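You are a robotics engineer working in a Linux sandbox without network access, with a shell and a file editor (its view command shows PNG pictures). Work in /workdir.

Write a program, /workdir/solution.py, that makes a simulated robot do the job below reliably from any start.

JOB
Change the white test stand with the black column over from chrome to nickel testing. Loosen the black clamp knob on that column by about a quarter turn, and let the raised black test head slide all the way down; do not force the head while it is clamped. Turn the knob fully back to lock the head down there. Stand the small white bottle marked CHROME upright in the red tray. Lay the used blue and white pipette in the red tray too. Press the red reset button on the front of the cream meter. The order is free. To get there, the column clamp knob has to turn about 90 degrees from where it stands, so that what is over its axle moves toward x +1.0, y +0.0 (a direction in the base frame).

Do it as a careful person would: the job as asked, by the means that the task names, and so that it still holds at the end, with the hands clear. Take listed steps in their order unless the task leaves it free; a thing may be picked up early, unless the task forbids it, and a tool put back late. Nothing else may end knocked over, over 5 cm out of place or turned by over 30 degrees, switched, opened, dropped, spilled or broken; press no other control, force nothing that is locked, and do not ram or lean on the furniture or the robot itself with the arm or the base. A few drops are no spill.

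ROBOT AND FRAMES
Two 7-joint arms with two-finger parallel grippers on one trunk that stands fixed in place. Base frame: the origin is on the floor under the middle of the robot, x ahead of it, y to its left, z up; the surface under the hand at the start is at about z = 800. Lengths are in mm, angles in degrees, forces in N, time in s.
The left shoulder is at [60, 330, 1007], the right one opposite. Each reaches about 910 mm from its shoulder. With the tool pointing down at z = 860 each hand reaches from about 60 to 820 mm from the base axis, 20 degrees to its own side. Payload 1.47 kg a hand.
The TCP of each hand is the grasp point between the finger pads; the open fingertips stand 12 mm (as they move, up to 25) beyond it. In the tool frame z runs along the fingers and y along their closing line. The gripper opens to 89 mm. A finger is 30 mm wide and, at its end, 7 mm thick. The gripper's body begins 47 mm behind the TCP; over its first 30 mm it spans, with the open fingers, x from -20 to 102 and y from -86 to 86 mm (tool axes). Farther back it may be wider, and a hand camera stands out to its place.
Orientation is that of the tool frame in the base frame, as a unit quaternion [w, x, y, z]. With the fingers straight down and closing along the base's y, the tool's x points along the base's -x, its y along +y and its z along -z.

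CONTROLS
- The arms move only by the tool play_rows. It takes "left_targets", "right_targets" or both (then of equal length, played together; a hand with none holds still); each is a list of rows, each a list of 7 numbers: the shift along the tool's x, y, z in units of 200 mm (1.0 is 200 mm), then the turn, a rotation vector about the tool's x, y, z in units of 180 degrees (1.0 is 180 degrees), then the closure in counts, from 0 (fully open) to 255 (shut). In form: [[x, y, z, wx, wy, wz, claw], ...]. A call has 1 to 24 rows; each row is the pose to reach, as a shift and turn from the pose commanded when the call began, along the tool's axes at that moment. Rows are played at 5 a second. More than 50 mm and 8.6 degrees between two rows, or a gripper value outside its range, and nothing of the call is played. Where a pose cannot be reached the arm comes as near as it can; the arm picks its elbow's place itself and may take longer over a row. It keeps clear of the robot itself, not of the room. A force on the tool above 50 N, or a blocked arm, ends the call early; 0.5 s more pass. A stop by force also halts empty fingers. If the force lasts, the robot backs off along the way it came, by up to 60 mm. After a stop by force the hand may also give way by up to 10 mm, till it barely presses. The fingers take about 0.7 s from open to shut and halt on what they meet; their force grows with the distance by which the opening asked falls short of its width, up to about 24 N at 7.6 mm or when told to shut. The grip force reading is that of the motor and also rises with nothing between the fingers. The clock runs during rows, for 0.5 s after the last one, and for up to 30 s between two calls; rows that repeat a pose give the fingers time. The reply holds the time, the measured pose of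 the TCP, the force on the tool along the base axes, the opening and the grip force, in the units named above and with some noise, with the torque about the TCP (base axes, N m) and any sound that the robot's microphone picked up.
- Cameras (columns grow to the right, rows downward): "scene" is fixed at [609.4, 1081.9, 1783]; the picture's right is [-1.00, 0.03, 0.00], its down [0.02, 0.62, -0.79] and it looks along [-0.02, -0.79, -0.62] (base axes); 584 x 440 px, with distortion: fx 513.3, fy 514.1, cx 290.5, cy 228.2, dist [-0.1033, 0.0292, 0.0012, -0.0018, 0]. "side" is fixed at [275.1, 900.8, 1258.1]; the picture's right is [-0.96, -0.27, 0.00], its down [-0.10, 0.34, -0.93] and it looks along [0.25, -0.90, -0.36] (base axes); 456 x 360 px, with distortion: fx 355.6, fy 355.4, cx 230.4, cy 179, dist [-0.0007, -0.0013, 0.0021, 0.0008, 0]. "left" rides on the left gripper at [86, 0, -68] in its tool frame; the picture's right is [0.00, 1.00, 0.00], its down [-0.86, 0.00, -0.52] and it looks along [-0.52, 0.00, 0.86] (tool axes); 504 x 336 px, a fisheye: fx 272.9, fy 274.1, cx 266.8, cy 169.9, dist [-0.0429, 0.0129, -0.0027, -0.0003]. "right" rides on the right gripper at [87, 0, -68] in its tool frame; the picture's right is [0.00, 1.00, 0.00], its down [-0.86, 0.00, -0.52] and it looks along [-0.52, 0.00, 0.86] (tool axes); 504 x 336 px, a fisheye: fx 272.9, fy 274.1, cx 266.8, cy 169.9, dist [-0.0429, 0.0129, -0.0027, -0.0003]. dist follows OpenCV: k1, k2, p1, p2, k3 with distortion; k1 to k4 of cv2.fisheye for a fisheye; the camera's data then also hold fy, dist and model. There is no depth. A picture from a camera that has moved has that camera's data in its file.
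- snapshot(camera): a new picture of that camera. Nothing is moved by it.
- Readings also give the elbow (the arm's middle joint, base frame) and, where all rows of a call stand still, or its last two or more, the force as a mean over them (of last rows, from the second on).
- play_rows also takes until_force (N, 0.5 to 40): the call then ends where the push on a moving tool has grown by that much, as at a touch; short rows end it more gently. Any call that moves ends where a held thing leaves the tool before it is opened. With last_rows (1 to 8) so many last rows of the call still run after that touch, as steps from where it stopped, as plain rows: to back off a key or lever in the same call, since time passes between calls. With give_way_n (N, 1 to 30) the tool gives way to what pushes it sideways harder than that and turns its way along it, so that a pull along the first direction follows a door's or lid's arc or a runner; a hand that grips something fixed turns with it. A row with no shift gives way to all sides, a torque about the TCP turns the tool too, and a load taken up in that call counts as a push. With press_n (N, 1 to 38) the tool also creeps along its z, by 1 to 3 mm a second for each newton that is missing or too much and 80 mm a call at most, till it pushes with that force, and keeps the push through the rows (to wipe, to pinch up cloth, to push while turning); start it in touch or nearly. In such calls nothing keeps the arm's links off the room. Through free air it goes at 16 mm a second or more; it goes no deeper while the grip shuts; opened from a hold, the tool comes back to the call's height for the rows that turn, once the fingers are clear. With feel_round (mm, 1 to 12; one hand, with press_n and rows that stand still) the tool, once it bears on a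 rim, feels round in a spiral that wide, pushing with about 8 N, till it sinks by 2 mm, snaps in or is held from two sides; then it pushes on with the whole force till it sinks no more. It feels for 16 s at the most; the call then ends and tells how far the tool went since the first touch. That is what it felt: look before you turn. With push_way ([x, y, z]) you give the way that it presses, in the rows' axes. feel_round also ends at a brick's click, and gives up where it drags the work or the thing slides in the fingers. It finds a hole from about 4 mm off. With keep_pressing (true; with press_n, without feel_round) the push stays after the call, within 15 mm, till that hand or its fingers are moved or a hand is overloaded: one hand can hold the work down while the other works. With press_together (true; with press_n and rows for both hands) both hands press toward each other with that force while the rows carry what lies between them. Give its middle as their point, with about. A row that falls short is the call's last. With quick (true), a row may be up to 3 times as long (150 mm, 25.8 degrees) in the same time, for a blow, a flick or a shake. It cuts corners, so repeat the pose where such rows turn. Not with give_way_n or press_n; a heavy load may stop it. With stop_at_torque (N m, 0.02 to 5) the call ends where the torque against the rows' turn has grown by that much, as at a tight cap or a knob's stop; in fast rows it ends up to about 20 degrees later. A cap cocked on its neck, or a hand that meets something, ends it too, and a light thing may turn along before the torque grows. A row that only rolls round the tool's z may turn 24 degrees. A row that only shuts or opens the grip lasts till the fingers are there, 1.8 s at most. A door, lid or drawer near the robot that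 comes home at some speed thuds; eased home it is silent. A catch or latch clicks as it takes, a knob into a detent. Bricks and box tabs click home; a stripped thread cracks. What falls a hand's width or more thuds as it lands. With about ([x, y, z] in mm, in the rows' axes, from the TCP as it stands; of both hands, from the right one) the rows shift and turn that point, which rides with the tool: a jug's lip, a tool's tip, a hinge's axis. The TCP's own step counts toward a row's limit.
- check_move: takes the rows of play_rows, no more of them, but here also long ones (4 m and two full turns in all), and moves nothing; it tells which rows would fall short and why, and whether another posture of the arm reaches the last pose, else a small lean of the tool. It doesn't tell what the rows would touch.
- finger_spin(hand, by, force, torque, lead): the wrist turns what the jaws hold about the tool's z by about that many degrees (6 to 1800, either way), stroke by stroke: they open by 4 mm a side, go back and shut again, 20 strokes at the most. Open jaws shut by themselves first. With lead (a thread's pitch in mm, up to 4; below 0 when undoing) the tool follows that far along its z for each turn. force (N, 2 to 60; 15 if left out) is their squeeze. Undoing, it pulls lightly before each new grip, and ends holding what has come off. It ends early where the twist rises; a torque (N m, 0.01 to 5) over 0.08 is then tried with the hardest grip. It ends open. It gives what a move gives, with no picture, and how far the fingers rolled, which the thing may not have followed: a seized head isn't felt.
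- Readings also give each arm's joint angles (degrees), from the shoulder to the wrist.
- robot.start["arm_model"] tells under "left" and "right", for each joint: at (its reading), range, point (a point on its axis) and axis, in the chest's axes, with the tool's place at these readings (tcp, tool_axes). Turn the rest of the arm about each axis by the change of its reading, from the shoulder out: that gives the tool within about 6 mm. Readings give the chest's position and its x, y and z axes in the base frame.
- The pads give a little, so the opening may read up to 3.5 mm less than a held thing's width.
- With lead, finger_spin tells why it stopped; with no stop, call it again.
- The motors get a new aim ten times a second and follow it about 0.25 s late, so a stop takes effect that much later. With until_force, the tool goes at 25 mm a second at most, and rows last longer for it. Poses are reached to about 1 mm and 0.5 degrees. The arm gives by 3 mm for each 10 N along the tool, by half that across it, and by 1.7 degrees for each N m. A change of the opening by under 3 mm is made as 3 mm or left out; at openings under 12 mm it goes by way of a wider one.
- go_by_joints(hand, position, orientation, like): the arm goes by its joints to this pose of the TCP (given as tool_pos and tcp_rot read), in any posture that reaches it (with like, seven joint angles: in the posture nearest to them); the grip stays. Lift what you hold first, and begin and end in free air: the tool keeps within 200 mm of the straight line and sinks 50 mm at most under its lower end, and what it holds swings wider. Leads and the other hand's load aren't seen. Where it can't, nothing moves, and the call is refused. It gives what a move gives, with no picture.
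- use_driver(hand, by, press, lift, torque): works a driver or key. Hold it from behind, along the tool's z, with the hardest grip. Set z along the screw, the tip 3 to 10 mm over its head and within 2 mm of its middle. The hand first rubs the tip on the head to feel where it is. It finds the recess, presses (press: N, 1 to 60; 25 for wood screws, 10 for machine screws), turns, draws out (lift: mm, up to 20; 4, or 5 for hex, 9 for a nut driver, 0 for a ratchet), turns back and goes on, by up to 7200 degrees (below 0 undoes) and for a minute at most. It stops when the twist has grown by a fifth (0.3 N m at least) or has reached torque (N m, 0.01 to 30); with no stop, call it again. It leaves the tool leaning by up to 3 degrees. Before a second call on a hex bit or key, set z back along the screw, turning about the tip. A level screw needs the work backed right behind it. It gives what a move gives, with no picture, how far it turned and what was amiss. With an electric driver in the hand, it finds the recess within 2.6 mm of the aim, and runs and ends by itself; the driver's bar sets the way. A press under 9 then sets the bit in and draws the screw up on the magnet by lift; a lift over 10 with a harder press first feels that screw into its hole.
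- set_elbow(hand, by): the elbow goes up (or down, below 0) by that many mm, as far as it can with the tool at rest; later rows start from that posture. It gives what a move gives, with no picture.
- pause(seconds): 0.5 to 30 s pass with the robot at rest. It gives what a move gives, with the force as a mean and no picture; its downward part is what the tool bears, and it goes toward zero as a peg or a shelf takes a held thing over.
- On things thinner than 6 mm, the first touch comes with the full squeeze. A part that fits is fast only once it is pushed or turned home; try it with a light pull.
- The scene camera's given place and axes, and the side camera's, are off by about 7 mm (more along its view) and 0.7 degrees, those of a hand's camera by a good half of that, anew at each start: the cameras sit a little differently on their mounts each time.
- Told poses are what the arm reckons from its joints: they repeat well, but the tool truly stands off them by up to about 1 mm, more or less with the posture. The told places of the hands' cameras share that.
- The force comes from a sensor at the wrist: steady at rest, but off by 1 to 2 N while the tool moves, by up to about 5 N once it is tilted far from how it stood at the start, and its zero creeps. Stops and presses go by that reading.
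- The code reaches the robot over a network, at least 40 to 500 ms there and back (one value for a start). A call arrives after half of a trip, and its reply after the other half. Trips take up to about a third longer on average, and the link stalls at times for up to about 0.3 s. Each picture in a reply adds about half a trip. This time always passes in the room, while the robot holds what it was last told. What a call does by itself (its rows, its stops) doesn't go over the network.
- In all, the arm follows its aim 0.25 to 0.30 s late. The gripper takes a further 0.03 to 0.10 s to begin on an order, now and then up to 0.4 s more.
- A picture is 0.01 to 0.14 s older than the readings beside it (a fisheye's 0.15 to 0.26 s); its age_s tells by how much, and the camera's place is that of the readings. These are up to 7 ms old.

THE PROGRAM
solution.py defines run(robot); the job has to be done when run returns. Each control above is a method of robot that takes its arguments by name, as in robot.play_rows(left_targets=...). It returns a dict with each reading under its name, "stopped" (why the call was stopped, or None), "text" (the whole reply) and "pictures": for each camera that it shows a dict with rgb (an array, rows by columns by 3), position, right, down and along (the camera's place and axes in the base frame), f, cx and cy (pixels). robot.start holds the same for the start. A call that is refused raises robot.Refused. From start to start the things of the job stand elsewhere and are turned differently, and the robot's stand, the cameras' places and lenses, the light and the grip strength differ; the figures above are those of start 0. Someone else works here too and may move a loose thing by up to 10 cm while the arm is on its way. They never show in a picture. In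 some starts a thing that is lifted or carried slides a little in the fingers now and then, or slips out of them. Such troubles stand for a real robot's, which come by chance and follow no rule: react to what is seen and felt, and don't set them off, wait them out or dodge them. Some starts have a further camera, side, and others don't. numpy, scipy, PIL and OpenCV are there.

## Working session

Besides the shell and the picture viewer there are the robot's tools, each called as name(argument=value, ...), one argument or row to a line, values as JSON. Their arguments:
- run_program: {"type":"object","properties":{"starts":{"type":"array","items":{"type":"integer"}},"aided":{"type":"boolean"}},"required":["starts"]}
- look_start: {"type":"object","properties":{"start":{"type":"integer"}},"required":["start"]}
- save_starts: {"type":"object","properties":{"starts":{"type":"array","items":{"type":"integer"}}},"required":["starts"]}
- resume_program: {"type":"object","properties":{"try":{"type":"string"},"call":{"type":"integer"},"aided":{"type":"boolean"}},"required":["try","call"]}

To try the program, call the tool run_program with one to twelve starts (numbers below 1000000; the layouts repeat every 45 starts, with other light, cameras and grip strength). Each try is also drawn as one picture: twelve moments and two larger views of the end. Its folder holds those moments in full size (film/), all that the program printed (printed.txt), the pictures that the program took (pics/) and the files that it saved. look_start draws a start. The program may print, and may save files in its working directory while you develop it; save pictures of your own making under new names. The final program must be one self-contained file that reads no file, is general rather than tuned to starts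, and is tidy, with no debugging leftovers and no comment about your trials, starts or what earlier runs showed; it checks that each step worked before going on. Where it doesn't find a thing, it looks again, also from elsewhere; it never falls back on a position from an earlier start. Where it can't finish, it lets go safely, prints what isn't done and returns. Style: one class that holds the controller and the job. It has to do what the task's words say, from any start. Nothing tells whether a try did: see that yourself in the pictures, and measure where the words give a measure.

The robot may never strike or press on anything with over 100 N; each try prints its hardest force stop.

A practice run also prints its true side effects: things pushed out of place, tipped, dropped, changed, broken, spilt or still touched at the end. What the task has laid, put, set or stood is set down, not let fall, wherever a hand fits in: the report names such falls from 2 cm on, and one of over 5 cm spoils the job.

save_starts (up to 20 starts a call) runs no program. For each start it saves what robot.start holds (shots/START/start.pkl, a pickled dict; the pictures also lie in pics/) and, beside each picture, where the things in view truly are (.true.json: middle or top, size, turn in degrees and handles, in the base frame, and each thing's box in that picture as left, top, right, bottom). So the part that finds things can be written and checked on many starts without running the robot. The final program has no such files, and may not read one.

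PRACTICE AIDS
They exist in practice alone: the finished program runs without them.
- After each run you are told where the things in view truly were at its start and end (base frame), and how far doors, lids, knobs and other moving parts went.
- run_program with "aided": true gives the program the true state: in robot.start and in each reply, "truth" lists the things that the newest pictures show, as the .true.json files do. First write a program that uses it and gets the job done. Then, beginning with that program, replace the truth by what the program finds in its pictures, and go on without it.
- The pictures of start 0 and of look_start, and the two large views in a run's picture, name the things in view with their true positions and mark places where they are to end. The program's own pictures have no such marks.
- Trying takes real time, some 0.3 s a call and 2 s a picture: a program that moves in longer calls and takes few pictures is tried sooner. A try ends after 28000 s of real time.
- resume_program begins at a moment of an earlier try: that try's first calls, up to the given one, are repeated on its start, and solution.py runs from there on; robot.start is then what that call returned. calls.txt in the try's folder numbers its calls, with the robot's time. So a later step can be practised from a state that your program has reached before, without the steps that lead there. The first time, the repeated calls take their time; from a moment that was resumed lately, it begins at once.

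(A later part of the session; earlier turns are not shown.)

run_program(
  starts=[100,101,102,116,120,134,1003,2042,7777,31415,50021,86420],
)

```text
start 100: the program ran to its end; ended at 456 s after 197 calls; force stops 0; side effects: none; picture: runs/030_start100/film.png
truly, at the start (base frame, mm): column clamp knob middle [751.0, -124.0, 1007.0], turned to 0.0 degrees (shut 0.0, open 180.0); test head middle [670.0, -187.0, 1019.0], slid to 90.0 (shut 0.0, open 100.0); chrome electrolyte bottle middle [444.0, -95.0, 847.0], turned 35.0 degrees; reject tray top [396.0, 404.0, 804.0], turned -90.0 degrees; pipette middle [386.0, 64.0, 810.0], turned 30.0 degrees; diamond indenter middle [378.0, -700.0, 1256.0], slid to -0.0 (shut 0.0, open 5.0); anvil middle [378.0, -700.0, 1129.0], slid to -0.0 (shut -30.0, open 35.0); handwheel middle [374.0, -700.0, 1009.0], turned to -0.0 degrees (shut -1350.0, open 1560.0); end point knob middle [525.0, 81.0, 863.0], turned to 0.0 degrees (shut -60.0, open 60.0); waste beaker middle [435.0, -396.0, 831.0], turned -140.0 degrees; balance knob middle [524.0, 17.0, 865.0], turned to 0.0 degrees (shut -120.0, open 120.0); pipette plunger middle [494.0, 126.0, 811.0], slid to -0.0 (shut 0.0, open 15.0); load lever middle [416.0, -839.0, 942.0], turned to -0.0 degrees (shut 0.0, open 60.0); left tilt foot middle [534.0, 255.0, 819.0], turned to -0.0 degrees (shut 0.0, open 95.0); reject tray middle [396.0, 404.0, 830.0], turned -90.0 degrees; water beaker middle [440.0, -334.0, 831.0], turned -138.0 degrees
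truly, at the end (base frame, mm): column clamp knob middle [752.0, -124.0, 913.0], turned to 0.0 degrees (shut 0.0, open 180.0); test head middle [670.0, -187.0, 925.0], slid to -3.9 (shut 0.0, open 100.0); chrome electrolyte bottle middle [365.0, 327.0, 851.0], turned 44.0 degrees; reject tray top [396.0, 404.0, 804.0], turned -90.0 degrees; pipette middle [388.0, 416.0, 814.0], turned -58.0 degrees; reset button middle [524.0, 43.0, 860.0], slid to -0.0 (shut 0.0, open 2.0); bottle cap middle [365.0, 327.0, 892.0], turned 44.0 degrees; anvil middle [378.0, -700.0, 1129.0], slid to -0.0 (shut -30.0, open 35.0); handwheel middle [374.0, -700.0, 1009.0], turned to -0.0 degrees (shut -1350.0, open 1560.0); reject tray middle [396.0, 404.0, 830.0], turned -90.0 degrees; waste beaker middle [435.0, -396.0, 831.0], turned -140.0 degrees; bottle cap middle [452.0, -230.0, 888.0], turned -123.0 degrees; water beaker middle [440.0, -334.0, 831.0], turned -138.0 degrees; pipette plunger middle [454.0, 311.0, 815.0], slid to -0.0 (shut 0.0, open 15.0)
truly, parts that move: column clamp knob turns from 0 (shut) to 180 (open) degrees: 0 at the start, 0 to 90.3 on the way, 0 at the end; test head slides from 0 (shut) to 100 (open) mm: 90 at the start, -4.1 to 90 on the way, -3.9 at the end; diamond indenter slides from 0 (shut) to 5 (open) mm: -0 at the start, -0 to -0 on the way, -0 at the end; anvil slides from -30 (shut) to 35 (open) mm: -0 at the start, -0 to -0 on the way, -0 at the end; handwheel turns from -1350 (shut) to 1560 (open) degrees: -0 at the start, -0 to -0 on the way, -0 at the end; end point knob turns from -60 (shut) to 60 (open) degrees: 0 at the start, 0 to 0 on the way, 0 at the end; balance knob turns from -120 (shut) to 120 (open) degrees: 0 at the start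, 0 to 0 on the way, 0 at the end; pipette plunger slides from 0 (shut) to 15 (open) mm: -0 at the start, -0 to -0 on the way, -0 at the end
Could not lay the pipette in the tray yet: the pipette slipped out of the fingers
The changeover is done.

start 101: the program ran to its end; ended at 333 s after 159 calls; force stops 0; side effects: none; picture: runs/030_start101/film.png
truly, at the start (base frame, mm): column clamp knob middle [751.0, -174.0, 1007.0], turned to 0.0 degrees (shut 0.0, open 180.0); test head middle [670.0, -237.0, 1019.0], slid to 90.0 (shut 0.0, open 100.0); chrome electrolyte bottle middle [308.0, -483.0, 847.0], turned -91.0 degrees; reject tray top [358.0, 161.0, 804.0], turned -92.0 degrees; pipette middle [394.0, -101.0, 810.0], turned -113.0 degrees; bottle cap middle [452.0, -280.0, 888.0], turned -123.0 degrees; bottle cap middle [308.0, -483.0, 888.0], turned -91.0 degrees; test cell middle [613.0, -254.0, 971.0], slid to -2.0 (shut -2.0, open 4.0); pipette plunger middle [346.0, -215.0, 811.0], slid to -0.0 (shut 0.0, open 15.0); nickel electrolyte bottle middle [452.0, -280.0, 847.0], turned -123.0 degrees; water beaker middle [440.0, -384.0, 831.0], turned -138.0 degrees; stop key middle [537.0, 100.0, 879.0], slid to -0.0 (shut 0.0, open 2.0)
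truly, at the end (base frame, mm): column clamp knob middle [751.0, -175.0, 913.0], turned to 0.0 degrees (shut 0.0, open 180.0); test head middle [670.0, -237.0, 925.0], slid to -3.9 (shut 0.0, open 100.0); chrome electrolyte bottle middle [324.0, 81.0, 851.0], turned 9.0 degrees; reject tray top [358.0, 161.0, 804.0], turned -92.0 degrees; pipette middle [350.0, 173.0, 814.0], turned -60.0 degrees; reset button middle [524.0, -7.0, 860.0], slid to -0.0 (shut 0.0, open 2.0); bottle cap middle [452.0, -280.0, 888.0], turned -123.0 degrees; anvil middle [378.0, -750.0, 1129.0], slid to -0.0 (shut -30.0, open 35.0); waste beaker middle [435.0, -446.0, 831.0], turned -140.0 degrees; water beaker middle [440.0, -384.0, 831.0], turned -138.0 degrees; handwheel middle [374.0, -750.0, 1009.0], turned to -0.0 degrees (shut -1350.0, open 1560.0); bottle cap middle [324.0, 81.0, 892.0], turned 9.0 degrees; nickel electrolyte bottle middle [452.0, -280.0, 847.0], turned -123.0 degrees
truly, parts that move: column clamp knob turns from 0 (shut) to 180 (open) degrees: 0 at the start, 0 to 90 on the way, 0 at the end; test head slides from 0 (shut) to 100 (open) mm: 90 at the start, -4.1 to 90 on the way, -3.9 at the end; test cell slides from -2 (shut) to 4 (open) mm: -2 at the start, -2 to 4 on the way, 3.9 at the end; pipette plunger slides from 0 (shut) to 15 (open) mm: -0 at the start, -0 to -0 on the way, -0 at the end; stop key slides from 0 (shut) to 2 (open) mm: -0 at the start, -0 to -0 on the way, -0 at the end; save key slides from 0 (shut) to 2 (open) mm: -0 at the start, -0 to -0 on the way, -0 at the end; left tilt foot turns from 0 (shut) to 95 (open) degrees: -0 at the start, -0 to -0 on the way, -0 at the end; balance knob turns from -120 (shut) to 120 (open) degrees: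 0 at the start, 0 to 0 on the way, 0 at the end
The changeover is done.

start 102: the program ran to its end; ended at 329 s after 153 calls; force stops 0; side effects: none; picture: runs/030_start102/film.png
truly, at the start (base frame, mm): column clamp knob middle [751.0, -174.0, 1007.0], turned to 0.0 degrees (shut 0.0, open 180.0); test head middle [670.0, -237.0, 1019.0], slid to 90.0 (shut 0.0, open 100.0); chrome electrolyte bottle middle [299.0, -325.0, 847.0], turned 6.0 degrees; reject tray top [365.0, 190.0, 804.0], turned -90.0 degrees; pipette middle [382.0, -148.0, 810.0], turned -94.0 degrees; bottle cap middle [299.0, -325.0, 888.0], turned 6.0 degrees; end point knob middle [525.0, 31.0, 863.0], turned to 0.0 degrees (shut -60.0, open 60.0); bottle cap middle [452.0, -280.0, 888.0], turned -123.0 degrees; balance knob middle [524.0, -33.0, 865.0], turned to 0.0 degrees (shut -120.0, open 120.0); test cell middle [613.0, -254.0, 971.0], slid to -2.0 (shut -2.0, open 4.0); reject tray middle [365.0, 190.0, 830.0], turned -90.0 degrees
truly, at the end (base frame, mm): column clamp knob middle [751.0, -174.0, 913.0], turned to 0.0 degrees (shut 0.0, open 180.0); test head middle [670.0, -237.0, 925.0], slid to -4.0 (shut 0.0, open 100.0); chrome electrolyte bottle middle [332.0, 110.0, 851.0], turned 65.0 degrees; reject tray top [365.0, 190.0, 804.0], turned -90.0 degrees; pipette middle [356.0, 202.0, 815.0], turned -58.0 degrees; reset button middle [524.0, -7.0, 860.0], slid to -0.0 (shut 0.0, open 2.0); bottle cap middle [452.0, -280.0, 888.0], turned -123.0 degrees; anvil middle [378.0, -750.0, 1129.0], slid to -0.0 (shut -30.0, open 35.0); bottle cap middle [332.0, 110.0, 892.0], turned 65.0 degrees; waste beaker middle [435.0, -446.0,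 831.0], turned -140.0 degrees; diamond indenter middle [378.0, -750.0, 1256.0], slid to -0.0 (shut 0.0, open 5.0); water beaker middle [440.0, -384.0, 831.0], turned -138.0 degrees; handwheel middle [374.0, -750.0, 1009.0], turned to -0.0 degrees (shut -1350.0, open 1560.0); nickel electrolyte bottle middle [452.0, -280.0, 847.0], turned -123.0 degrees; reject tray middle [365.0, 190.0, 830.0], turned -90.0 degrees
truly, parts that move: column clamp knob turns from 0 (shut) to 180 (open) degrees: 0 at the start, 0 to 90.6 on the way, 0 at the end; test head slides from 0 (shut) to 100 (open) mm: 90 at the start, -4.1 to 90 on the way, -4 at the end; end point knob turns from -60 (shut) to 60 (open) degrees: 0 at the start, 0 to 0 on the way, 0 at the end; balance knob turns from -120 (shut) to 120 (open) degrees: 0 at the start, 0 to 0 on the way, 0 at the end; test cell slides from -2 (shut) to 4 (open) mm: -2 at the start, -2 to 4 on the way, 3.9 at the end; left tilt foot turns from 0 (shut) to 95 (open) degrees: -0 at the start, -0 to -0 on the way, -0 at the end; pipette plunger slides from 0 (shut) to 15 (open) mm: -0 at the start, -0 to -0 on the way, -0 at the end; right tilt foot turns from 0 (shut) to 95 (open) degrees: -0 at the start, -0 to -0 on the way, -0 at the end
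The changeover is done.

start 116: the program ran to its end; ended at 315 s after 146 calls; force stops 0; side effects: none; picture: runs/030_start116/film.png
truly, at the start (base frame, mm): column clamp knob middle [851.0, -124.0, 1007.0], turned to 0.0 degrees (shut 0.0, open 180.0); test head middle [770.0, -187.0, 1019.0], slid to 90.0 (shut 0.0, open 100.0); chrome electrolyte bottle middle [544.0, -509.0, 847.0], turned -171.0 degrees; reject tray top [465.0, 240.0, 804.0], turned -90.0 degrees; pipette middle [425.0, -109.0, 810.0], turned 109.0 degrees; reject tray middle [465.0, 240.0, 830.0], turned -90.0 degrees
truly, at the end (base frame, mm): column clamp knob middle [851.0, -124.0, 913.0], turned to 0.0 degrees (shut 0.0, open 180.0); test head middle [770.0, -187.0, 925.0], slid to -4.0 (shut 0.0, open 100.0); chrome electrolyte bottle middle [416.0, 169.0, 851.0], turned 169.0 degrees; reject tray top [465.0, 240.0, 804.0], turned -90.0 degrees; pipette middle [473.0, 228.0, 814.0], turned 123.0 degrees; reset button middle [624.0, 43.0, 860.0], slid to -0.0 (shut 0.0, open 2.0); pipette plunger middle [406.0, 333.0, 815.0], slid to -0.0 (shut 0.0, open 15.0); bottle cap middle [416.0, 169.0, 892.0], turned 169.0 degrees; anvil middle [478.0, -700.0, 1129.0], slid to -0.0 (shut -30.0, open 35.0); diamond indenter middle [478.0, -700.0, 1256.0], slid to -0.0 (shut 0.0, open 5.0)
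truly, parts that move: column clamp knob turns from 0 (shut) to 180 (open) degrees: 0 at the start, 0 to 90.3 on the way, 0 at the end; test head slides from 0 (shut) to 100 (open) mm: 90 at the start, -4.1 to 90 on the way, -4 at the end; test cell slides from -2 (shut) to 4 (open) mm: -2 at the start, -2 to 4 on the way, 3.9 at the end; pipette plunger slides from 0 (shut) to 15 (open) mm: -0 at the start, -0 to -0 on the way, -0 at the end; balance knob turns from -120 (shut) to 120 (open) degrees: 0 at the start, 0 to 0 on the way, 0 at the end; anvil slides from -30 (shut) to 35 (open) mm: -0 at the start, -0 to -0 on the way, -0 at the end; diamond indenter slides from 0 (shut) to 5 (open) mm: -0 at the start, -0 to -0 on the way, -0 at the end; handwheel turns from -1350 (shut) to 1560 (open) degrees: -0 at the start, -0 to -0 on the way, -0 at the end
The changeover is done.

start 120: the program ran to its end; ended at 477 s after 196 calls; force stops 0; side effects: none; picture: runs/030_start120/film.png
truly, at the start (base frame, mm): column clamp knob middle [801.0, -74.0, 1007.0], turned to 0.0 degrees (shut 0.0, open 180.0); test head middle [720.0, -137.0, 1019.0], slid to 90.0 (shut 0.0, open 100.0); chrome electrolyte bottle middle [363.0, -320.0, 847.0], turned 144.0 degrees; reject tray top [440.0, 460.0, 804.0], turned -9.0 degrees; pipette middle [334.0, 16.0, 810.0], turned -77.0 degrees; test cell middle [663.0, -154.0, 971.0], slid to -2.0 (shut -2.0, open 4.0); bottle cap middle [363.0, -320.0, 888.0], turned 144.0 degrees; pipette plunger middle [362.0, -105.0, 811.0], slid to -0.0 (shut 0.0, open 15.0); nickel electrolyte bottle middle [502.0, -180.0, 847.0], turned -123.0 degrees; balance knob middle [574.0, 67.0, 865.0], turned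 to 0.0 degrees (shut -120.0, open 120.0); water beaker middle [490.0, -284.0, 831.0], turned -138.0 degrees; spanner middle [632.0, -129.0, 856.0], turned -82.0 degrees; rubber pad middle [625.0, -138.0, 845.0], turned -90.0 degrees
truly, at the end (base frame, mm): column clamp knob middle [801.0, -74.0, 913.0], turned to -0.0 degrees (shut 0.0, open 180.0); test head middle [720.0, -136.0, 925.0], slid to -3.8 (shut 0.0, open 100.0); chrome electrolyte bottle middle [374.0, 422.0, 851.0], turned -84.0 degrees; reject tray top [440.0, 460.0, 804.0], turned -9.0 degrees; pipette middle [429.0, 470.0, 814.0], turned -41.0 degrees; reset button middle [575.0, 93.0, 860.0], slid to -0.0 (shut 0.0, open 2.0); bottle cap middle [374.0, 422.0, 892.0], turned -84.0 degrees; anvil middle [428.0, -650.0, 1129.0], slid to -0.0 (shut -30.0, open 35.0); diamond indenter middle [428.0, -650.0, 1256.0], slid to -0.0 (shut 0.0, open 5.0); handwheel middle [424.0, -650.0, 1009.0], turned to -0.0 degrees (shut -1350.0, open 1560.0); reject tray middle [440.0, 460.0, 830.0], turned -9.0 degrees
truly, parts that move: column clamp knob turns from 0 (shut) to 180 (open) degrees: 0 at the start, 0 to 90.1 on the way, -0 at the end; test head slides from 0 (shut) to 100 (open) mm: 90 at the start, -4.1 to 90 on the way, -3.8 at the end; test cell slides from -2 (shut) to 4 (open) mm: -2 at the start, -2 to 4 on the way, 3.8 at the end; pipette plunger slides from 0 (shut) to 15 (open) mm: -0 at the start, -0 to -0 on the way, -0 at the end; balance knob turns from -120 (shut) to 120 (open) degrees: 0 at the start, 0 to 0 on the way, 0 at the end; anvil slides from -30 (shut) to 35 (open) mm: -0 at the start, -0 to -0 on the way, -0 at the end; diamond indenter slides from 0 (shut) to 5 (open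) mm: -0 at the start, -0 to -0 on the way, -0 at the end; handwheel turns from -1350 (shut) to 1560 (open) degrees: -0 at the start, -0 to -0 on the way, -0 at the end
Could not stand the chrome bottle in the tray yet: the bottle slid down to its cap
The changeover is done.

start 134: the program ran to its end; ended at 369 s after 155 calls; force stops 0; side effects: none; picture: runs/030_start134/film.png
truly, at the start (base frame, mm): column clamp knob middle [851.0, -174.0, 1007.0], turned to 0.0 degrees (shut 0.0, open 180.0); test head middle [770.0, -237.0, 1019.0], slid to 90.0 (shut 0.0, open 100.0); chrome electrolyte bottle middle [386.0, -214.0, 847.0], turned 30.0 degrees; reject tray top [534.0, 421.0, 804.0], turned 1.0 degrees; pipette middle [442.0, -13.0, 810.0], turned -98.0 degrees; bottle cap middle [386.0, -214.0, 888.0], turned 30.0 degrees; bottle cap middle [552.0, -280.0, 888.0], turned -123.0 degrees; pipette plunger middle [424.0, -135.0, 811.0], slid to -0.0 (shut 0.0, open 15.0); nickel electrolyte bottle middle [552.0, -280.0, 847.0], turned -123.0 degrees; test cell middle [713.0, -254.0, 971.0], slid to -2.0 (shut -2.0, open 4.0)
truly, at the end (base frame, mm): column clamp knob middle [851.0, -174.0, 913.0], turned to -0.0 degrees (shut 0.0, open 180.0); test head middle [770.0, -237.0, 925.0], slid to -4.1 (shut 0.0, open 100.0); chrome electrolyte bottle middle [453.0, 380.0, 851.0], turned 129.0 degrees; reject tray top [534.0, 421.0, 804.0], turned 1.0 degrees; pipette middle [546.0, 413.0, 814.0], turned 149.0 degrees; reset button middle [624.0, -7.0, 860.0], slid to -0.0 (shut 0.0, open 2.0); bottle cap middle [453.0, 380.0, 892.0], turned 129.0 degrees; pipette plunger middle [440.0, 476.0, 815.0], slid to -0.0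 (shut 0.0, open 15.0)
truly, parts that move: column clamp knob turns from 0 (shut) to 180 (open) degrees: 0 at the start, 0 to 89.9 on the way, -0 at the end; test head slides from 0 (shut) to 100 (open) mm: 90 at the start, -4.1 to 90 on the way, -4.1 at the end; pipette plunger slides from 0 (shut) to 15 (open) mm: -0 at the start, -0 to -0 on the way, -0 at the end; test cell slides from -2 (shut) to 4 (open) mm: -2 at the start, -2 to 4 on the way, 4 at the end; balance knob turns from -120 (shut) to 120 (open) degrees: 0 at the start, 0 to 0 on the way, 0 at the end; end point knob turns from -60 (shut) to 60 (open) degrees: 0 at the start, 0 to 0 on the way, 0 at the end; left tilt foot turns from 0 (shut) to 95 (open) degrees: -0 at the start, -0 to -0 on the way, -0 at the end; right tilt foot turns from 0 (shut) to 95 (open) degrees: -0 at the start, -0 to -0 on the way, -0 at the end
The changeover is done.

start 1003: the program ran to its end; ended at 349 s after 157 calls; force stops 0; side effects: none; picture: runs/030_start1003/film.png
truly, at the start (base frame, mm): column clamp knob middle [801.0, -74.0, 1007.0], turned to 0.0 degrees (shut 0.0, open 180.0); test head middle [720.0, -136.0, 1019.0], slid to 90.0 (shut 0.0, open 100.0); chrome electrolyte bottle middle [353.0, -381.0, 847.0], turned -27.0 degrees; reject tray top [393.0, 233.0, 804.0], turned -85.0 degrees; pipette middle [443.0, -16.0, 810.0], turned -28.0 degrees; bottle cap middle [502.0, -180.0, 888.0], turned -123.0 degrees; test cell middle [663.0, -154.0, 971.0], slid to -2.0 (shut -2.0, open 4.0); bottle cap middle [353.0, -381.0, 888.0], turned -27.0 degrees; nickel electrolyte bottle middle [502.0, -180.0, 847.0], turned -123.0 degrees; water beaker middle [490.0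, -283.0, 831.0], turned -138.0 degrees
truly, at the end (base frame, mm): column clamp knob middle [802.0, -74.0, 913.0], turned to -0.0 degrees (shut 0.0, open 180.0); test head middle [721.0, -136.0, 925.0], slid to -3.6 (shut 0.0, open 100.0); chrome electrolyte bottle middle [359.0, 159.0, 851.0], turned 33.0 degrees; reject tray top [393.0, 233.0, 804.0], turned -85.0 degrees; pipette middle [383.0, 246.0, 814.0], turned -53.0 degrees; reset button middle [574.0, 93.0, 860.0], slid to -0.0 (shut 0.0, open 2.0); anvil middle [428.0, -650.0, 1129.0], slid to -0.0 (shut -30.0, open 35.0); diamond indenter middle [428.0, -650.0, 1256.0], slid to -0.0 (shut 0.0, open 5.0); handwheel middle [424.0, -650.0, 1009.0], turned to -0.0 degrees (shut -1350.0, open 1560.0); bottle cap middle [359.0, 159.0, 892.0], turned 33.0 degrees; reject tray middle [393.0, 233.0, 830.0], turned -85.0 degrees
truly, parts that move: column clamp knob turns from 0 (shut) to 180 (open) degrees: 0 at the start, 0 to 90.9 on the way, -0 at the end; test head slides from 0 (shut) to 100 (open) mm: 90 at the start, -4.1 to 90 on the way, -3.6 at the end; test cell slides from -2 (shut) to 4 (open) mm: -2 at the start, -2 to 4 on the way, 3.6 at the end; anvil slides from -30 (shut) to 35 (open) mm: -0 at the start, -0 to -0 on the way, -0 at the end; diamond indenter slides from 0 (shut) to 5 (open) mm: -0 at the start, -0 to -0 on the way, -0 at the end; pipette plunger slides from 0 (shut) to 15 (open) mm: -0 at the start, -0 to -0 on the way, -0 at the end; balance knob turns from -120 (shut) to 120 (open) degrees: 0 at the start, 0 to 0 on the way, 0 at the end; handwheel turns from -1350 (shut) to 1560 (open) degrees: -0 at the start, -0 to -0 on the way, -0 at the end
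The changeover is done.

start 2042: the program ran to its end; ended at 324 s after 154 calls; force stops 0; side effects: none; picture: runs/030_start2042/film.png
truly, at the start (base frame, mm): column clamp knob middle [801.0, -174.0, 1007.0], turned to 0.0 degrees (shut 0.0, open 180.0); test head middle [720.0, -237.0, 1019.0], slid to 90.0 (shut 0.0, open 100.0); chrome electrolyte bottle middle [370.0, -289.0, 847.0], turned 129.0 degrees; reject tray top [415.0, 190.0, 804.0], turned -90.0 degrees; pipette middle [399.0, -144.0, 810.0], turned -133.0 degrees; bottle cap middle [370.0, -289.0, 888.0], turned 129.0 degrees; end point knob middle [575.0, 31.0, 863.0], turned to 0.0 degrees (shut -60.0, open 60.0); balance knob middle [574.0, -33.0, 865.0], turned to 0.0 degrees (shut -120.0, open 120.0); bottle cap middle [502.0, -280.0, 888.0], turned -123.0 degrees; reject tray middle [415.0, 190.0, 830.0], turned -90.0 degrees; test cell middle [663.0, -254.0, 971.0], slid to -2.0 (shut -2.0, open 4.0); pipette plunger middle [315.0, -234.0, 811.0], slid to -0.0 (shut 0.0, open 15.0); right tilt foot middle [577.0, -43.0, 819.0], turned to -0.0 degrees (shut 0.0, open 95.0); nickel electrolyte bottle middle [502.0, -280.0, 847.0], turned -123.0 degrees; left tilt foot middle [584.0, 205.0, 819.0], turned to -0.0 degrees (shut 0.0, open 95.0)
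truly, at the end (base frame, mm): column clamp knob middle [801.0, -174.0, 914.0], turned to 0.0 degrees (shut 0.0, open 180.0); test head middle [720.0, -237.0, 925.0], slid to -3.4 (shut 0.0, open 100.0); chrome electrolyte bottle middle [382.0, 110.0, 851.0], turned -172.0 degrees; reject tray top [415.0, 190.0, 804.0], turned -90.0 degrees; pipette middle [423.0, 176.0, 814.0], turned 122.0 degrees; reset button middle [574.0, -7.0, 860.0], slid to -0.0 (shut 0.0, open 2.0); pipette plunger middle [357.0, 281.0, 815.0], slid to -0.0 (shut 0.0, open 15.0); anvil middle [428.0, -750.0, 1129.0], slid to -0.0 (shut -30.0, open 35.0); bottle cap middle [502.0, -280.0, 888.0], turned -123.0 degrees; bottle cap middle [382.0, 110.0, 892.0], turned -172.0 degrees; diamond indenter middle [428.0, -750.0, 1256.0], slid to -0.0 (shut 0.0, open 5.0)
truly, parts that move: column clamp knob turns from 0 (shut) to 180 (open) degrees: 0 at the start, 0 to 89.7 on the way, 0 at the end; test head slides from 0 (shut) to 100 (open) mm: 90 at the start, -3.4 to 90 on the way, -3.4 at the end; end point knob turns from -60 (shut) to 60 (open) degrees: 0 at the start, 0 to 0 on the way, 0 at the end; balance knob turns from -120 (shut) to 120 (open) degrees: 0 at the start, 0 to 0 on the way, 0 at the end; test cell slides from -2 (shut) to 4 (open) mm: -2 at the start, -2 to 3.4 on the way, 3.4 at the end; pipette plunger slides from 0 (shut) to 15 (open) mm: -0 at the start, -0 to -0 on the way, -0 at the end; right tilt foot turns from 0 (shut) to 95 (open) degrees: -0 at the start, -0 to -0 on the way, -0 at the end; left tilt foot turns from 0 (shut) to 95 (open) degrees: -0 at the start, -0 to -0 on the way, -0 at the end
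The changeover is done.

start 7777: the program ran to its end; ended at 349 s after 150 calls; force stops 0; side effects: none; picture: runs/030_start7777/film.png
truly, at the start (base frame, mm): column clamp knob middle [851.0, -74.0, 1007.0], turned to 0.0 degrees (shut 0.0, open 180.0); test head middle [770.0, -136.0, 1019.0], slid to 90.0 (shut 0.0, open 100.0); chrome electrolyte bottle middle [422.0, -273.0, 847.0], turned -93.0 degrees; reject tray top [539.0, 462.0, 804.0], turned 10.0 degrees; pipette middle [431.0, -21.0, 810.0], turned 136.0 degrees; bottle cap middle [422.0, -273.0, 888.0], turned -94.0 degrees; pipette plunger middle [342.0, 65.0, 811.0], slid to -0.0 (shut 0.0, open 15.0); bottle cap middle [552.0, -180.0, 888.0], turned -123.0 degrees
truly, at the end (base frame, mm): column clamp knob middle [851.0, -74.0, 913.0], turned to 0.0 degrees (shut 0.0, open 180.0); test head middle [770.0, -136.0, 925.0], slid to -4.0 (shut 0.0, open 100.0); chrome electrolyte bottle middle [476.0, 404.0, 851.0], turned -96.0 degrees; reject tray top [539.0, 462.0, 804.0], turned 10.0 degrees; pipette middle [552.0, 455.0, 815.0], turned 158.0 degrees; reset button middle [624.0, 93.0, 860.0], slid to -0.0 (shut 0.0, open 2.0); anvil middle [478.0, -650.0, 1129.0], slid to -0.0 (shut -30.0, open 35.0); bottle cap middle [476.0, 404.0, 892.0], turned -96.0 degrees; diamond indenter middle [478.0, -650.0, 1256.0], slid to -0.0 (shut 0.0, open 5.0); handwheel middle [474.0, -650.0, 1009.0], turned to -0.0 degrees (shut -1350.0, open 1560.0); pipette plunger middle [437.0, 502.0, 815.0], slid to -0.0 (shut 0.0, open 15.0)
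truly, parts that move: column clamp knob turns from 0 (shut) to 180 (open) degrees: 0 at the start, 0 to 89.8 on the way, 0 at the end; test head slides from 0 (shut) to 100 (open) mm: 90 at the start, -4.2 to 90 on the way, -4 at the end; pipette plunger slides from 0 (shut) to 15 (open) mm: -0 at the start, -0 to -0 on the way, -0 at the end; test cell slides from -2 (shut) to 4 (open) mm: -2 at the start, -2 to 4 on the way, 4 at the end; anvil slides from -30 (shut) to 35 (open) mm: -0 at the start, -0 to -0 on the way, -0 at the end; diamond indenter slides from 0 (shut) to 5 (open) mm: -0 at the start, -0 to -0 on the way, -0 at the end; handwheel turns from -1350 (shut) to 1560 (open) degrees: -0 at the start, -0 to -0 on the way, -0 at the end; end point knob turns from -60 (shut) to 60 (open) degrees: 0 at the start, 0 to 0 on the way, 0 at the end
The changeover is done.

start 31415: the program ran to its end; ended at 349 s after 157 calls; force stops 0; side effects: none; picture: runs/030_start31415/film.png
truly, at the start (base frame, mm): column clamp knob middle [801.0, -124.0, 1007.0], turned to 0.0 degrees (shut 0.0, open 180.0); test head middle [720.0, -187.0, 1019.0], slid to 90.0 (shut 0.0, open 100.0); chrome electrolyte bottle middle [473.0, -149.0, 847.0], turned 107.0 degrees; reject tray top [400.0, 219.0, 804.0], turned 88.0 degrees; pipette middle [441.0, -30.0, 810.0], turned 179.0 degrees; bottle cap middle [473.0, -149.0, 888.0], turned 107.0 degrees; bottle cap middle [502.0, -230.0, 888.0], turned -123.0 degrees; test cell middle [663.0, -204.0, 971.0], slid to -2.0 (shut -2.0, open 4.0); nickel electrolyte bottle middle [502.0, -230.0, 847.0], turned -123.0 degrees; pipette plunger middle [317.0, -28.0, 811.0], slid to -0.0 (shut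 0.0, open 15.0); reject tray middle [400.0, 219.0, 830.0], turned 88.0 degrees; end point knob middle [575.0, 81.0, 863.0], turned to 0.0 degrees (shut -60.0, open 60.0); water beaker middle [490.0, -334.0, 831.0], turned -138.0 degrees; balance knob middle [574.0, 17.0, 865.0], turned to 0.0 degrees (shut -120.0, open 120.0); spanner middle [632.0, -179.0, 856.0], turned -82.0 degrees; rubber pad middle [625.0, -188.0, 845.0], turned -90.0 degrees
truly, at the end (base frame, mm): column clamp knob middle [801.0, -124.0, 913.0], turned to 0.0 degrees (shut 0.0, open 180.0); test head middle [720.0, -187.0, 925.0], slid to -4.0 (shut 0.0, open 100.0); chrome electrolyte bottle middle [364.0, 140.0, 851.0], turned -152.0 degrees; reject tray top [400.0, 219.0, 804.0], turned 88.0 degrees; pipette middle [406.0, 205.0, 815.0], turned 120.0 degrees; reset button middle [574.0, 43.0, 860.0], slid to -0.0 (shut 0.0, open 2.0); pipette plunger middle [344.0, 312.0, 815.0], slid to -0.0 (shut 0.0, open 15.0); anvil middle [428.0, -700.0, 1129.0], slid to -0.0 (shut -30.0, open 35.0); diamond indenter middle [428.0, -700.0, 1256.0], slid to -0.0 (shut 0.0, open 5.0); bottle cap middle [364.0, 140.0, 892.0], turned -152.0 degrees; handwheel middle [424.0, -700.0, 1009.0], turned to -0.0 degrees (shut -1350.0, open 1560.0); reject tray middle [400.0, 219.0, 830.0], turned 88.0 degrees
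truly, parts that move: column clamp knob turns from 0 (shut) to 180 (open) degrees: 0 at the start, 0 to 89.8 on the way, 0 at the end; test head slides from 0 (shut) to 100 (open) mm: 90 at the start, -4.1 to 90 on the way, -4 at the end; test cell slides from -2 (shut) to 4 (open) mm: -2 at the start, -2 to 4 on the way, 4 at the end; pipette plunger slides from 0 (shut) to 15 (open) mm: -0 at the start, -0 to -0 on the way, -0 at the end; end point knob turns from -60 (shut) to 60 (open) degrees: 0 at the start, 0 to 0 on the way, 0 at the end; balance knob turns from -120 (shut) to 120 (open) degrees: 0 at the start, 0 to 0 on the way, 0 at the end; right tilt foot turns from 0 (shut) to 95 (open) degrees: -0 at the start, -0 to -0 on the way, -0 at the end; anvil slides from -30 (shut) to 35 (open) mm: -0 at the start, -0 to -0 on the way, -0 at the end
The changeover is done.

start 50021: the program ran to its end; ended at 317 s after 146 calls; force stops 0; side effects: none; picture: runs/030_start50021/film.png
truly, at the start (base frame, mm): column clamp knob middle [851.0, -124.0, 1007.0], turned to 0.0 degrees (shut 0.0, open 180.0); test head middle [770.0, -186.0, 1019.0], slid to 90.0 (shut 0.0, open 100.0); chrome electrolyte bottle middle [544.0, -509.0, 847.0], turned -171.0 degrees; reject tray top [465.0, 240.0, 804.0], turned -90.0 degrees; pipette middle [425.0, -109.0, 810.0], turned 109.0 degrees; reject tray middle [465.0, 240.0, 830.0], turned -90.0 degrees
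truly, at the end (base frame, mm): column clamp knob middle [851.0, -124.0, 913.0], turned to -0.0 degrees (shut 0.0, open 180.0); test head middle [770.0, -186.0, 925.0], slid to -4.0 (shut 0.0, open 100.0); chrome electrolyte bottle middle [433.0, 160.0, 851.0], turned -152.0 degrees; reject tray top [465.0, 240.0, 804.0], turned -90.0 degrees; pipette middle [474.0, 227.0, 814.0], turned 122.0 degrees; reset button middle [624.0, 43.0, 860.0], slid to -0.0 (shut 0.0, open 2.0); pipette plunger middle [408.0, 331.0, 815.0], slid to -0.0 (shut 0.0, open 15.0); anvil middle [478.0, -700.0, 1129.0], slid to -0.0 (shut -30.0, open 35.0); bottle cap middle [433.0, 160.0, 892.0], turned -152.0 degrees; diamond indenter middle [478.0, -700.0, 1256.0], slid to -0.0 (shut 0.0, open 5.0); handwheel middle [474.0, -700.0, 1009.0], turned to -0.0 degrees (shut -1350.0, open 1560.0)
truly, parts that move: column clamp knob turns from 0 (shut) to 180 (open) degrees: 0 at the start, 0 to 89.8 on the way, -0 at the end; test head slides from 0 (shut) to 100 (open) mm: 90 at the start, -4.2 to 90 on the way, -4 at the end; test cell slides from -2 (shut) to 4 (open) mm: -2 at the start, -2 to 4 on the way, 4 at the end; pipette plunger slides from 0 (shut) to 15 (open) mm: -0 at the start, -0 to -0 on the way, -0 at the end; balance knob turns from -120 (shut) to 120 (open) degrees: 0 at the start, 0 to 0 on the way, 0 at the end; anvil slides from -30 (shut) to 35 (open) mm: -0 at the start, -0 to -0 on the way, -0 at the end; diamond indenter slides from 0 (shut) to 5 (open) mm: -0 at the start, -0 to -0 on the way, -0 at the end; end point knob turns from -60 (shut) to 60 (open) degrees: 0 at the start, 0 to 0 on the way, 0 at the end
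The changeover is done.

start 86420: the program ran to its end; ended at 467 s after 198 calls; force stops 0; side effects: none; picture: runs/030_start86420/film.png
truly, at the start (base frame, mm): column clamp knob middle [801.0, -74.0, 1007.0], turned to 0.0 degrees (shut 0.0, open 180.0); test head middle [720.0, -137.0, 1019.0], slid to 90.0 (shut 0.0, open 100.0); chrome electrolyte bottle middle [328.0, -99.0, 847.0], turned -109.0 degrees; reject tray top [414.0, 398.0, 804.0], turned 99.0 degrees; pipette middle [465.0, 78.0, 810.0], turned -95.0 degrees; bottle cap middle [328.0, -99.0, 888.0], turned -109.0 degrees; bottle cap middle [502.0, -180.0, 888.0], turned -123.0 degrees; test cell middle [663.0, -154.0, 971.0], slid to -2.0 (shut -2.0, open 4.0); nickel electrolyte bottle middle [502.0, -180.0, 847.0], turned -123.0 degrees; pipette plunger middle [454.0, -45.0, 811.0], slid to -0.0 (shut 0.0, open 15.0); water beaker middle [490.0, -284.0, 831.0], turned -138.0 degrees; end point knob middle [575.0, 131.0, 863.0], turned to 0.0 degrees (shut -60.0, open 60.0); balance knob middle [574.0, 67.0, 865.0], turned to 0.0 degrees (shut -120.0, open 120.0); spanner middle [632.0, -129.0, 856.0], turned -82.0 degrees; rubber pad middle [625.0, -138.0, 845.0], turned -90.0 degrees; waste beaker middle [485.0, -346.0, 831.0], turned -140.0 degrees
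truly, at the end (base frame, mm): column clamp knob middle [801.0, -75.0, 913.0], turned to -0.0 degrees (shut 0.0, open 180.0); test head middle [720.0, -137.0, 925.0], slid to -4.1 (shut 0.0, open 100.0); chrome electrolyte bottle middle [396.0, 313.0, 851.0], turned -101.0 degrees; reject tray top [414.0, 398.0, 804.0], turned 99.0 degrees; pipette middle [423.0, 386.0, 814.0], turned 131.0 degrees; reset button middle [575.0, 93.0, 860.0], slid to -0.0 (shut 0.0, open 2.0); bottle cap middle [396.0, 313.0, 892.0], turned -101.0 degrees; anvil middle [428.0, -650.0, 1129.0], slid to -0.0 (shut -30.0, open 35.0); diamond indenter middle [428.0, -650.0, 1256.0], slid to -0.0 (shut 0.0, open 5.0); handwheel middle [424.0, -650.0, 1009.0], turned to -0.0 degrees (shut -1350.0, open 1560.0); pipette plunger middle [343.0, 480.0, 815.0], slid to -0.0 (shut 0.0, open 15.0); reject tray middle [414.0, 398.0, 830.0], turned 99.0 degrees
truly, parts that move: column clamp knob turns from 0 (shut) to 180 (open) degrees: 0 at the start, 0 to 89.9 on the way, -0 at the end; test head slides from 0 (shut) to 100 (open) mm: 90 at the start, -4.1 to 90 on the way, -4.1 at the end; test cell slides from -2 (shut) to 4 (open) mm: -2 at the start, -2 to 4 on the way, 4 at the end; pipette plunger slides from 0 (shut) to 15 (open) mm: -0 at the start, -0 to -0 on the way, -0 at the end; end point knob turns from -60 (shut) to 60 (open) degrees: 0 at the start, 0 to 0 on the way, 0 at the end; balance knob turns from -120 (shut) to 120 (open) degrees: 0 at the start, 0 to 0 on the way, 0 at the end; anvil slides from -30 (shut) to 35 (open) mm: -0 at the start, -0 to -0 on the way, -0 at the end; diamond indenter slides from 0 (shut) to 5 (open) mm: -0 at the start, -0 to -0 on the way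, -0 at the end
Could not lay the pipette in the tray yet: the pipette slipped out of the fingers
The changeover is done.
```

```bash
cd /workdir && python - <<'E'
import cv2,glob,numpy as np
ims=[]
for s in (100,101,102,116,120,134,1003,2042,7777,31415,50021,86420):
    f=sorted(glob.glob(f'runs/030_start{s}/film/*'))
    im=cv2.imread([x for x in f if x.endswith(('png','jpg'))][-1]) if 0 else cv2.imread(f'runs/030_start{s}/film.png')[400:600,960:1280]
    im=cv2.resize(im[:,27:293],None,fx=1.6,fy=1.6,interpolation=cv2.INTER_CUBIC)
    cv2.putText(im,str(s),(4,20),0,.7,(0,255,255),2); ims.append(im)
cv2.imwrite('v/ends.png',np.vstack([np.hstack(ims[i:i+4]) for i in (0,4,8)]))
E
cmp solution.py runs/030_start100/solution.py && echo same; for s in 100 86420; do grep -n -i "left the tool" runs/030_start$s/calls.txt; done; head -5 runs/030_start100/calls.txt
```

```text
same
1 0.1 s snapshot
2 0.4 s snapshot
3 2.2 s play_rows
4 5.1 s play_rows
5 10.2 s play_rows
```

View /workdir/v/ends.png

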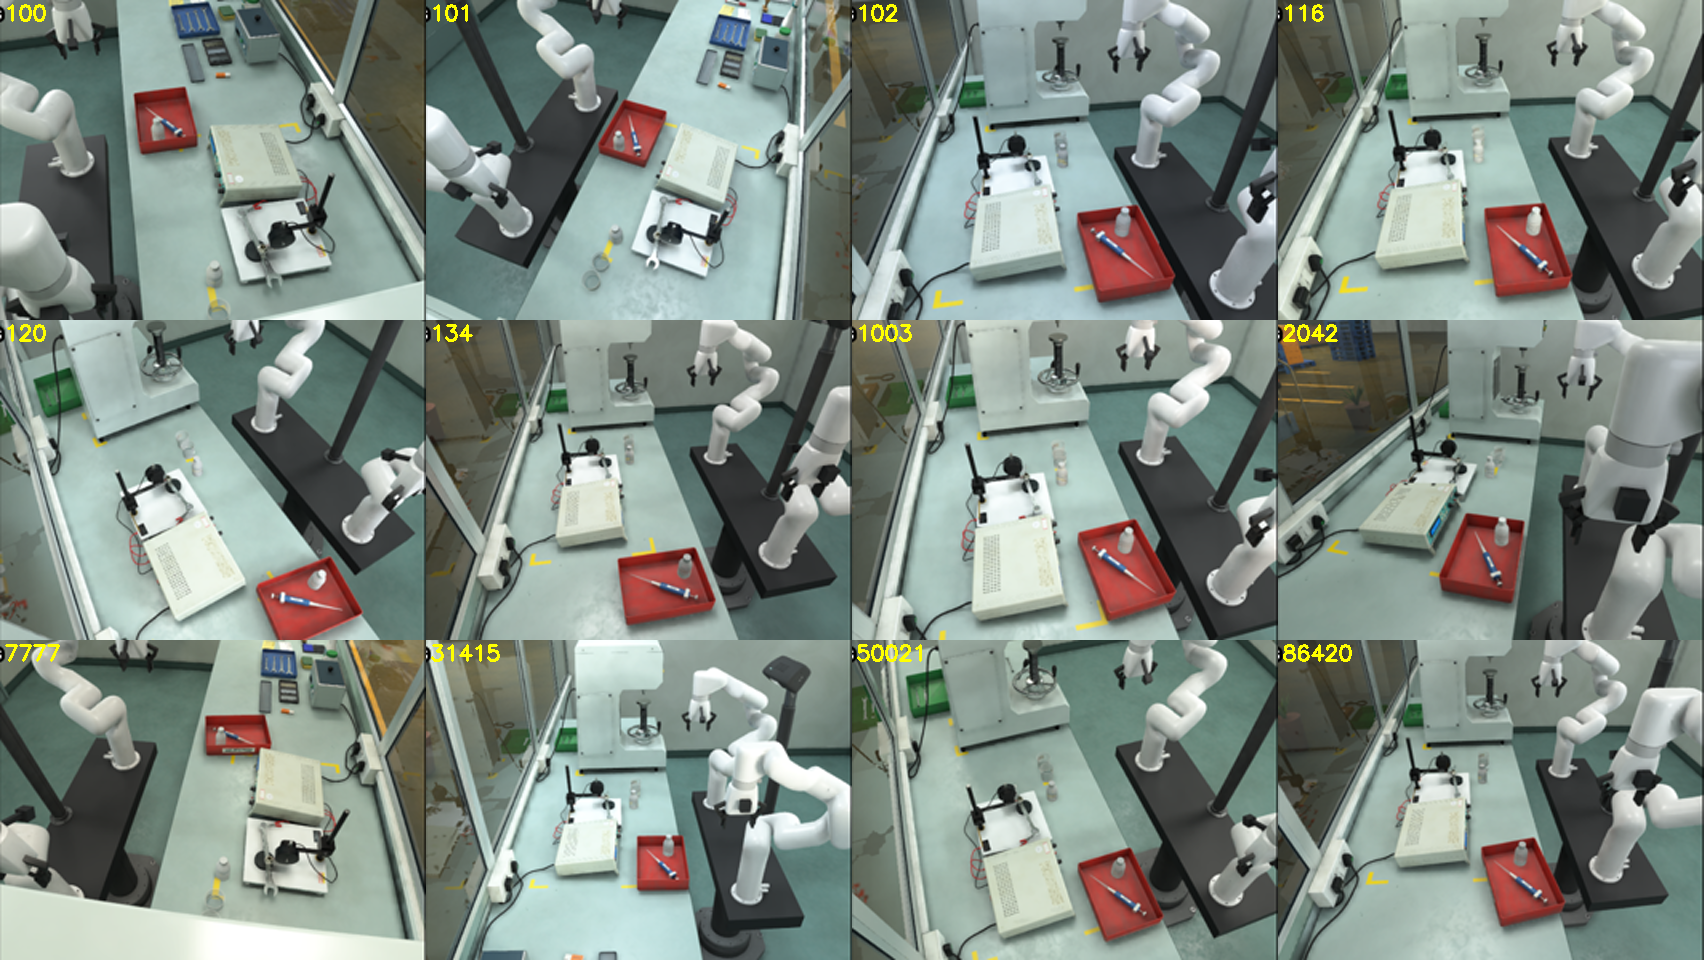

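View /workdir/runs/030_start120/film.png

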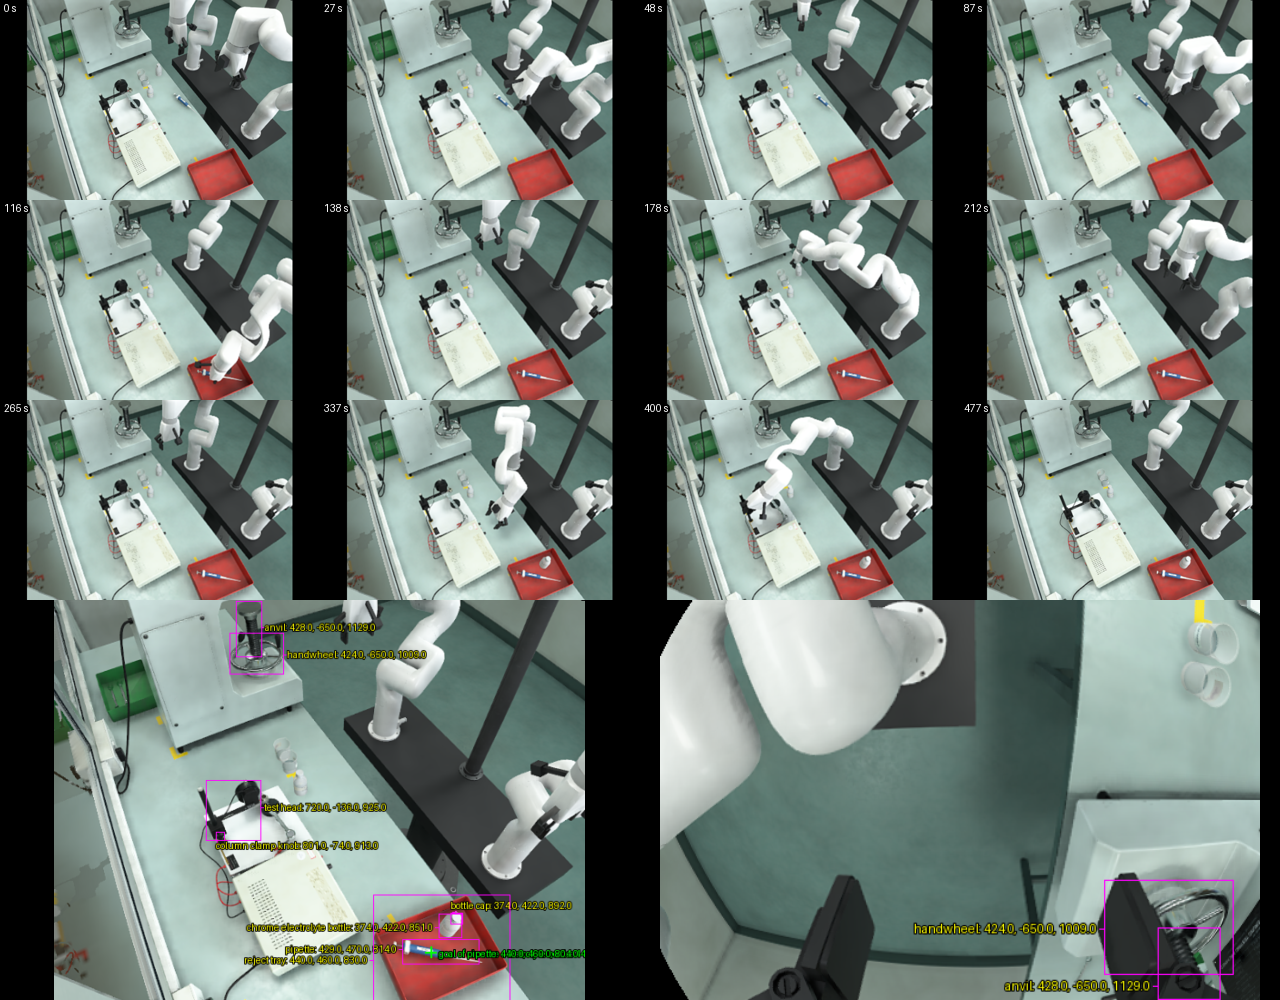

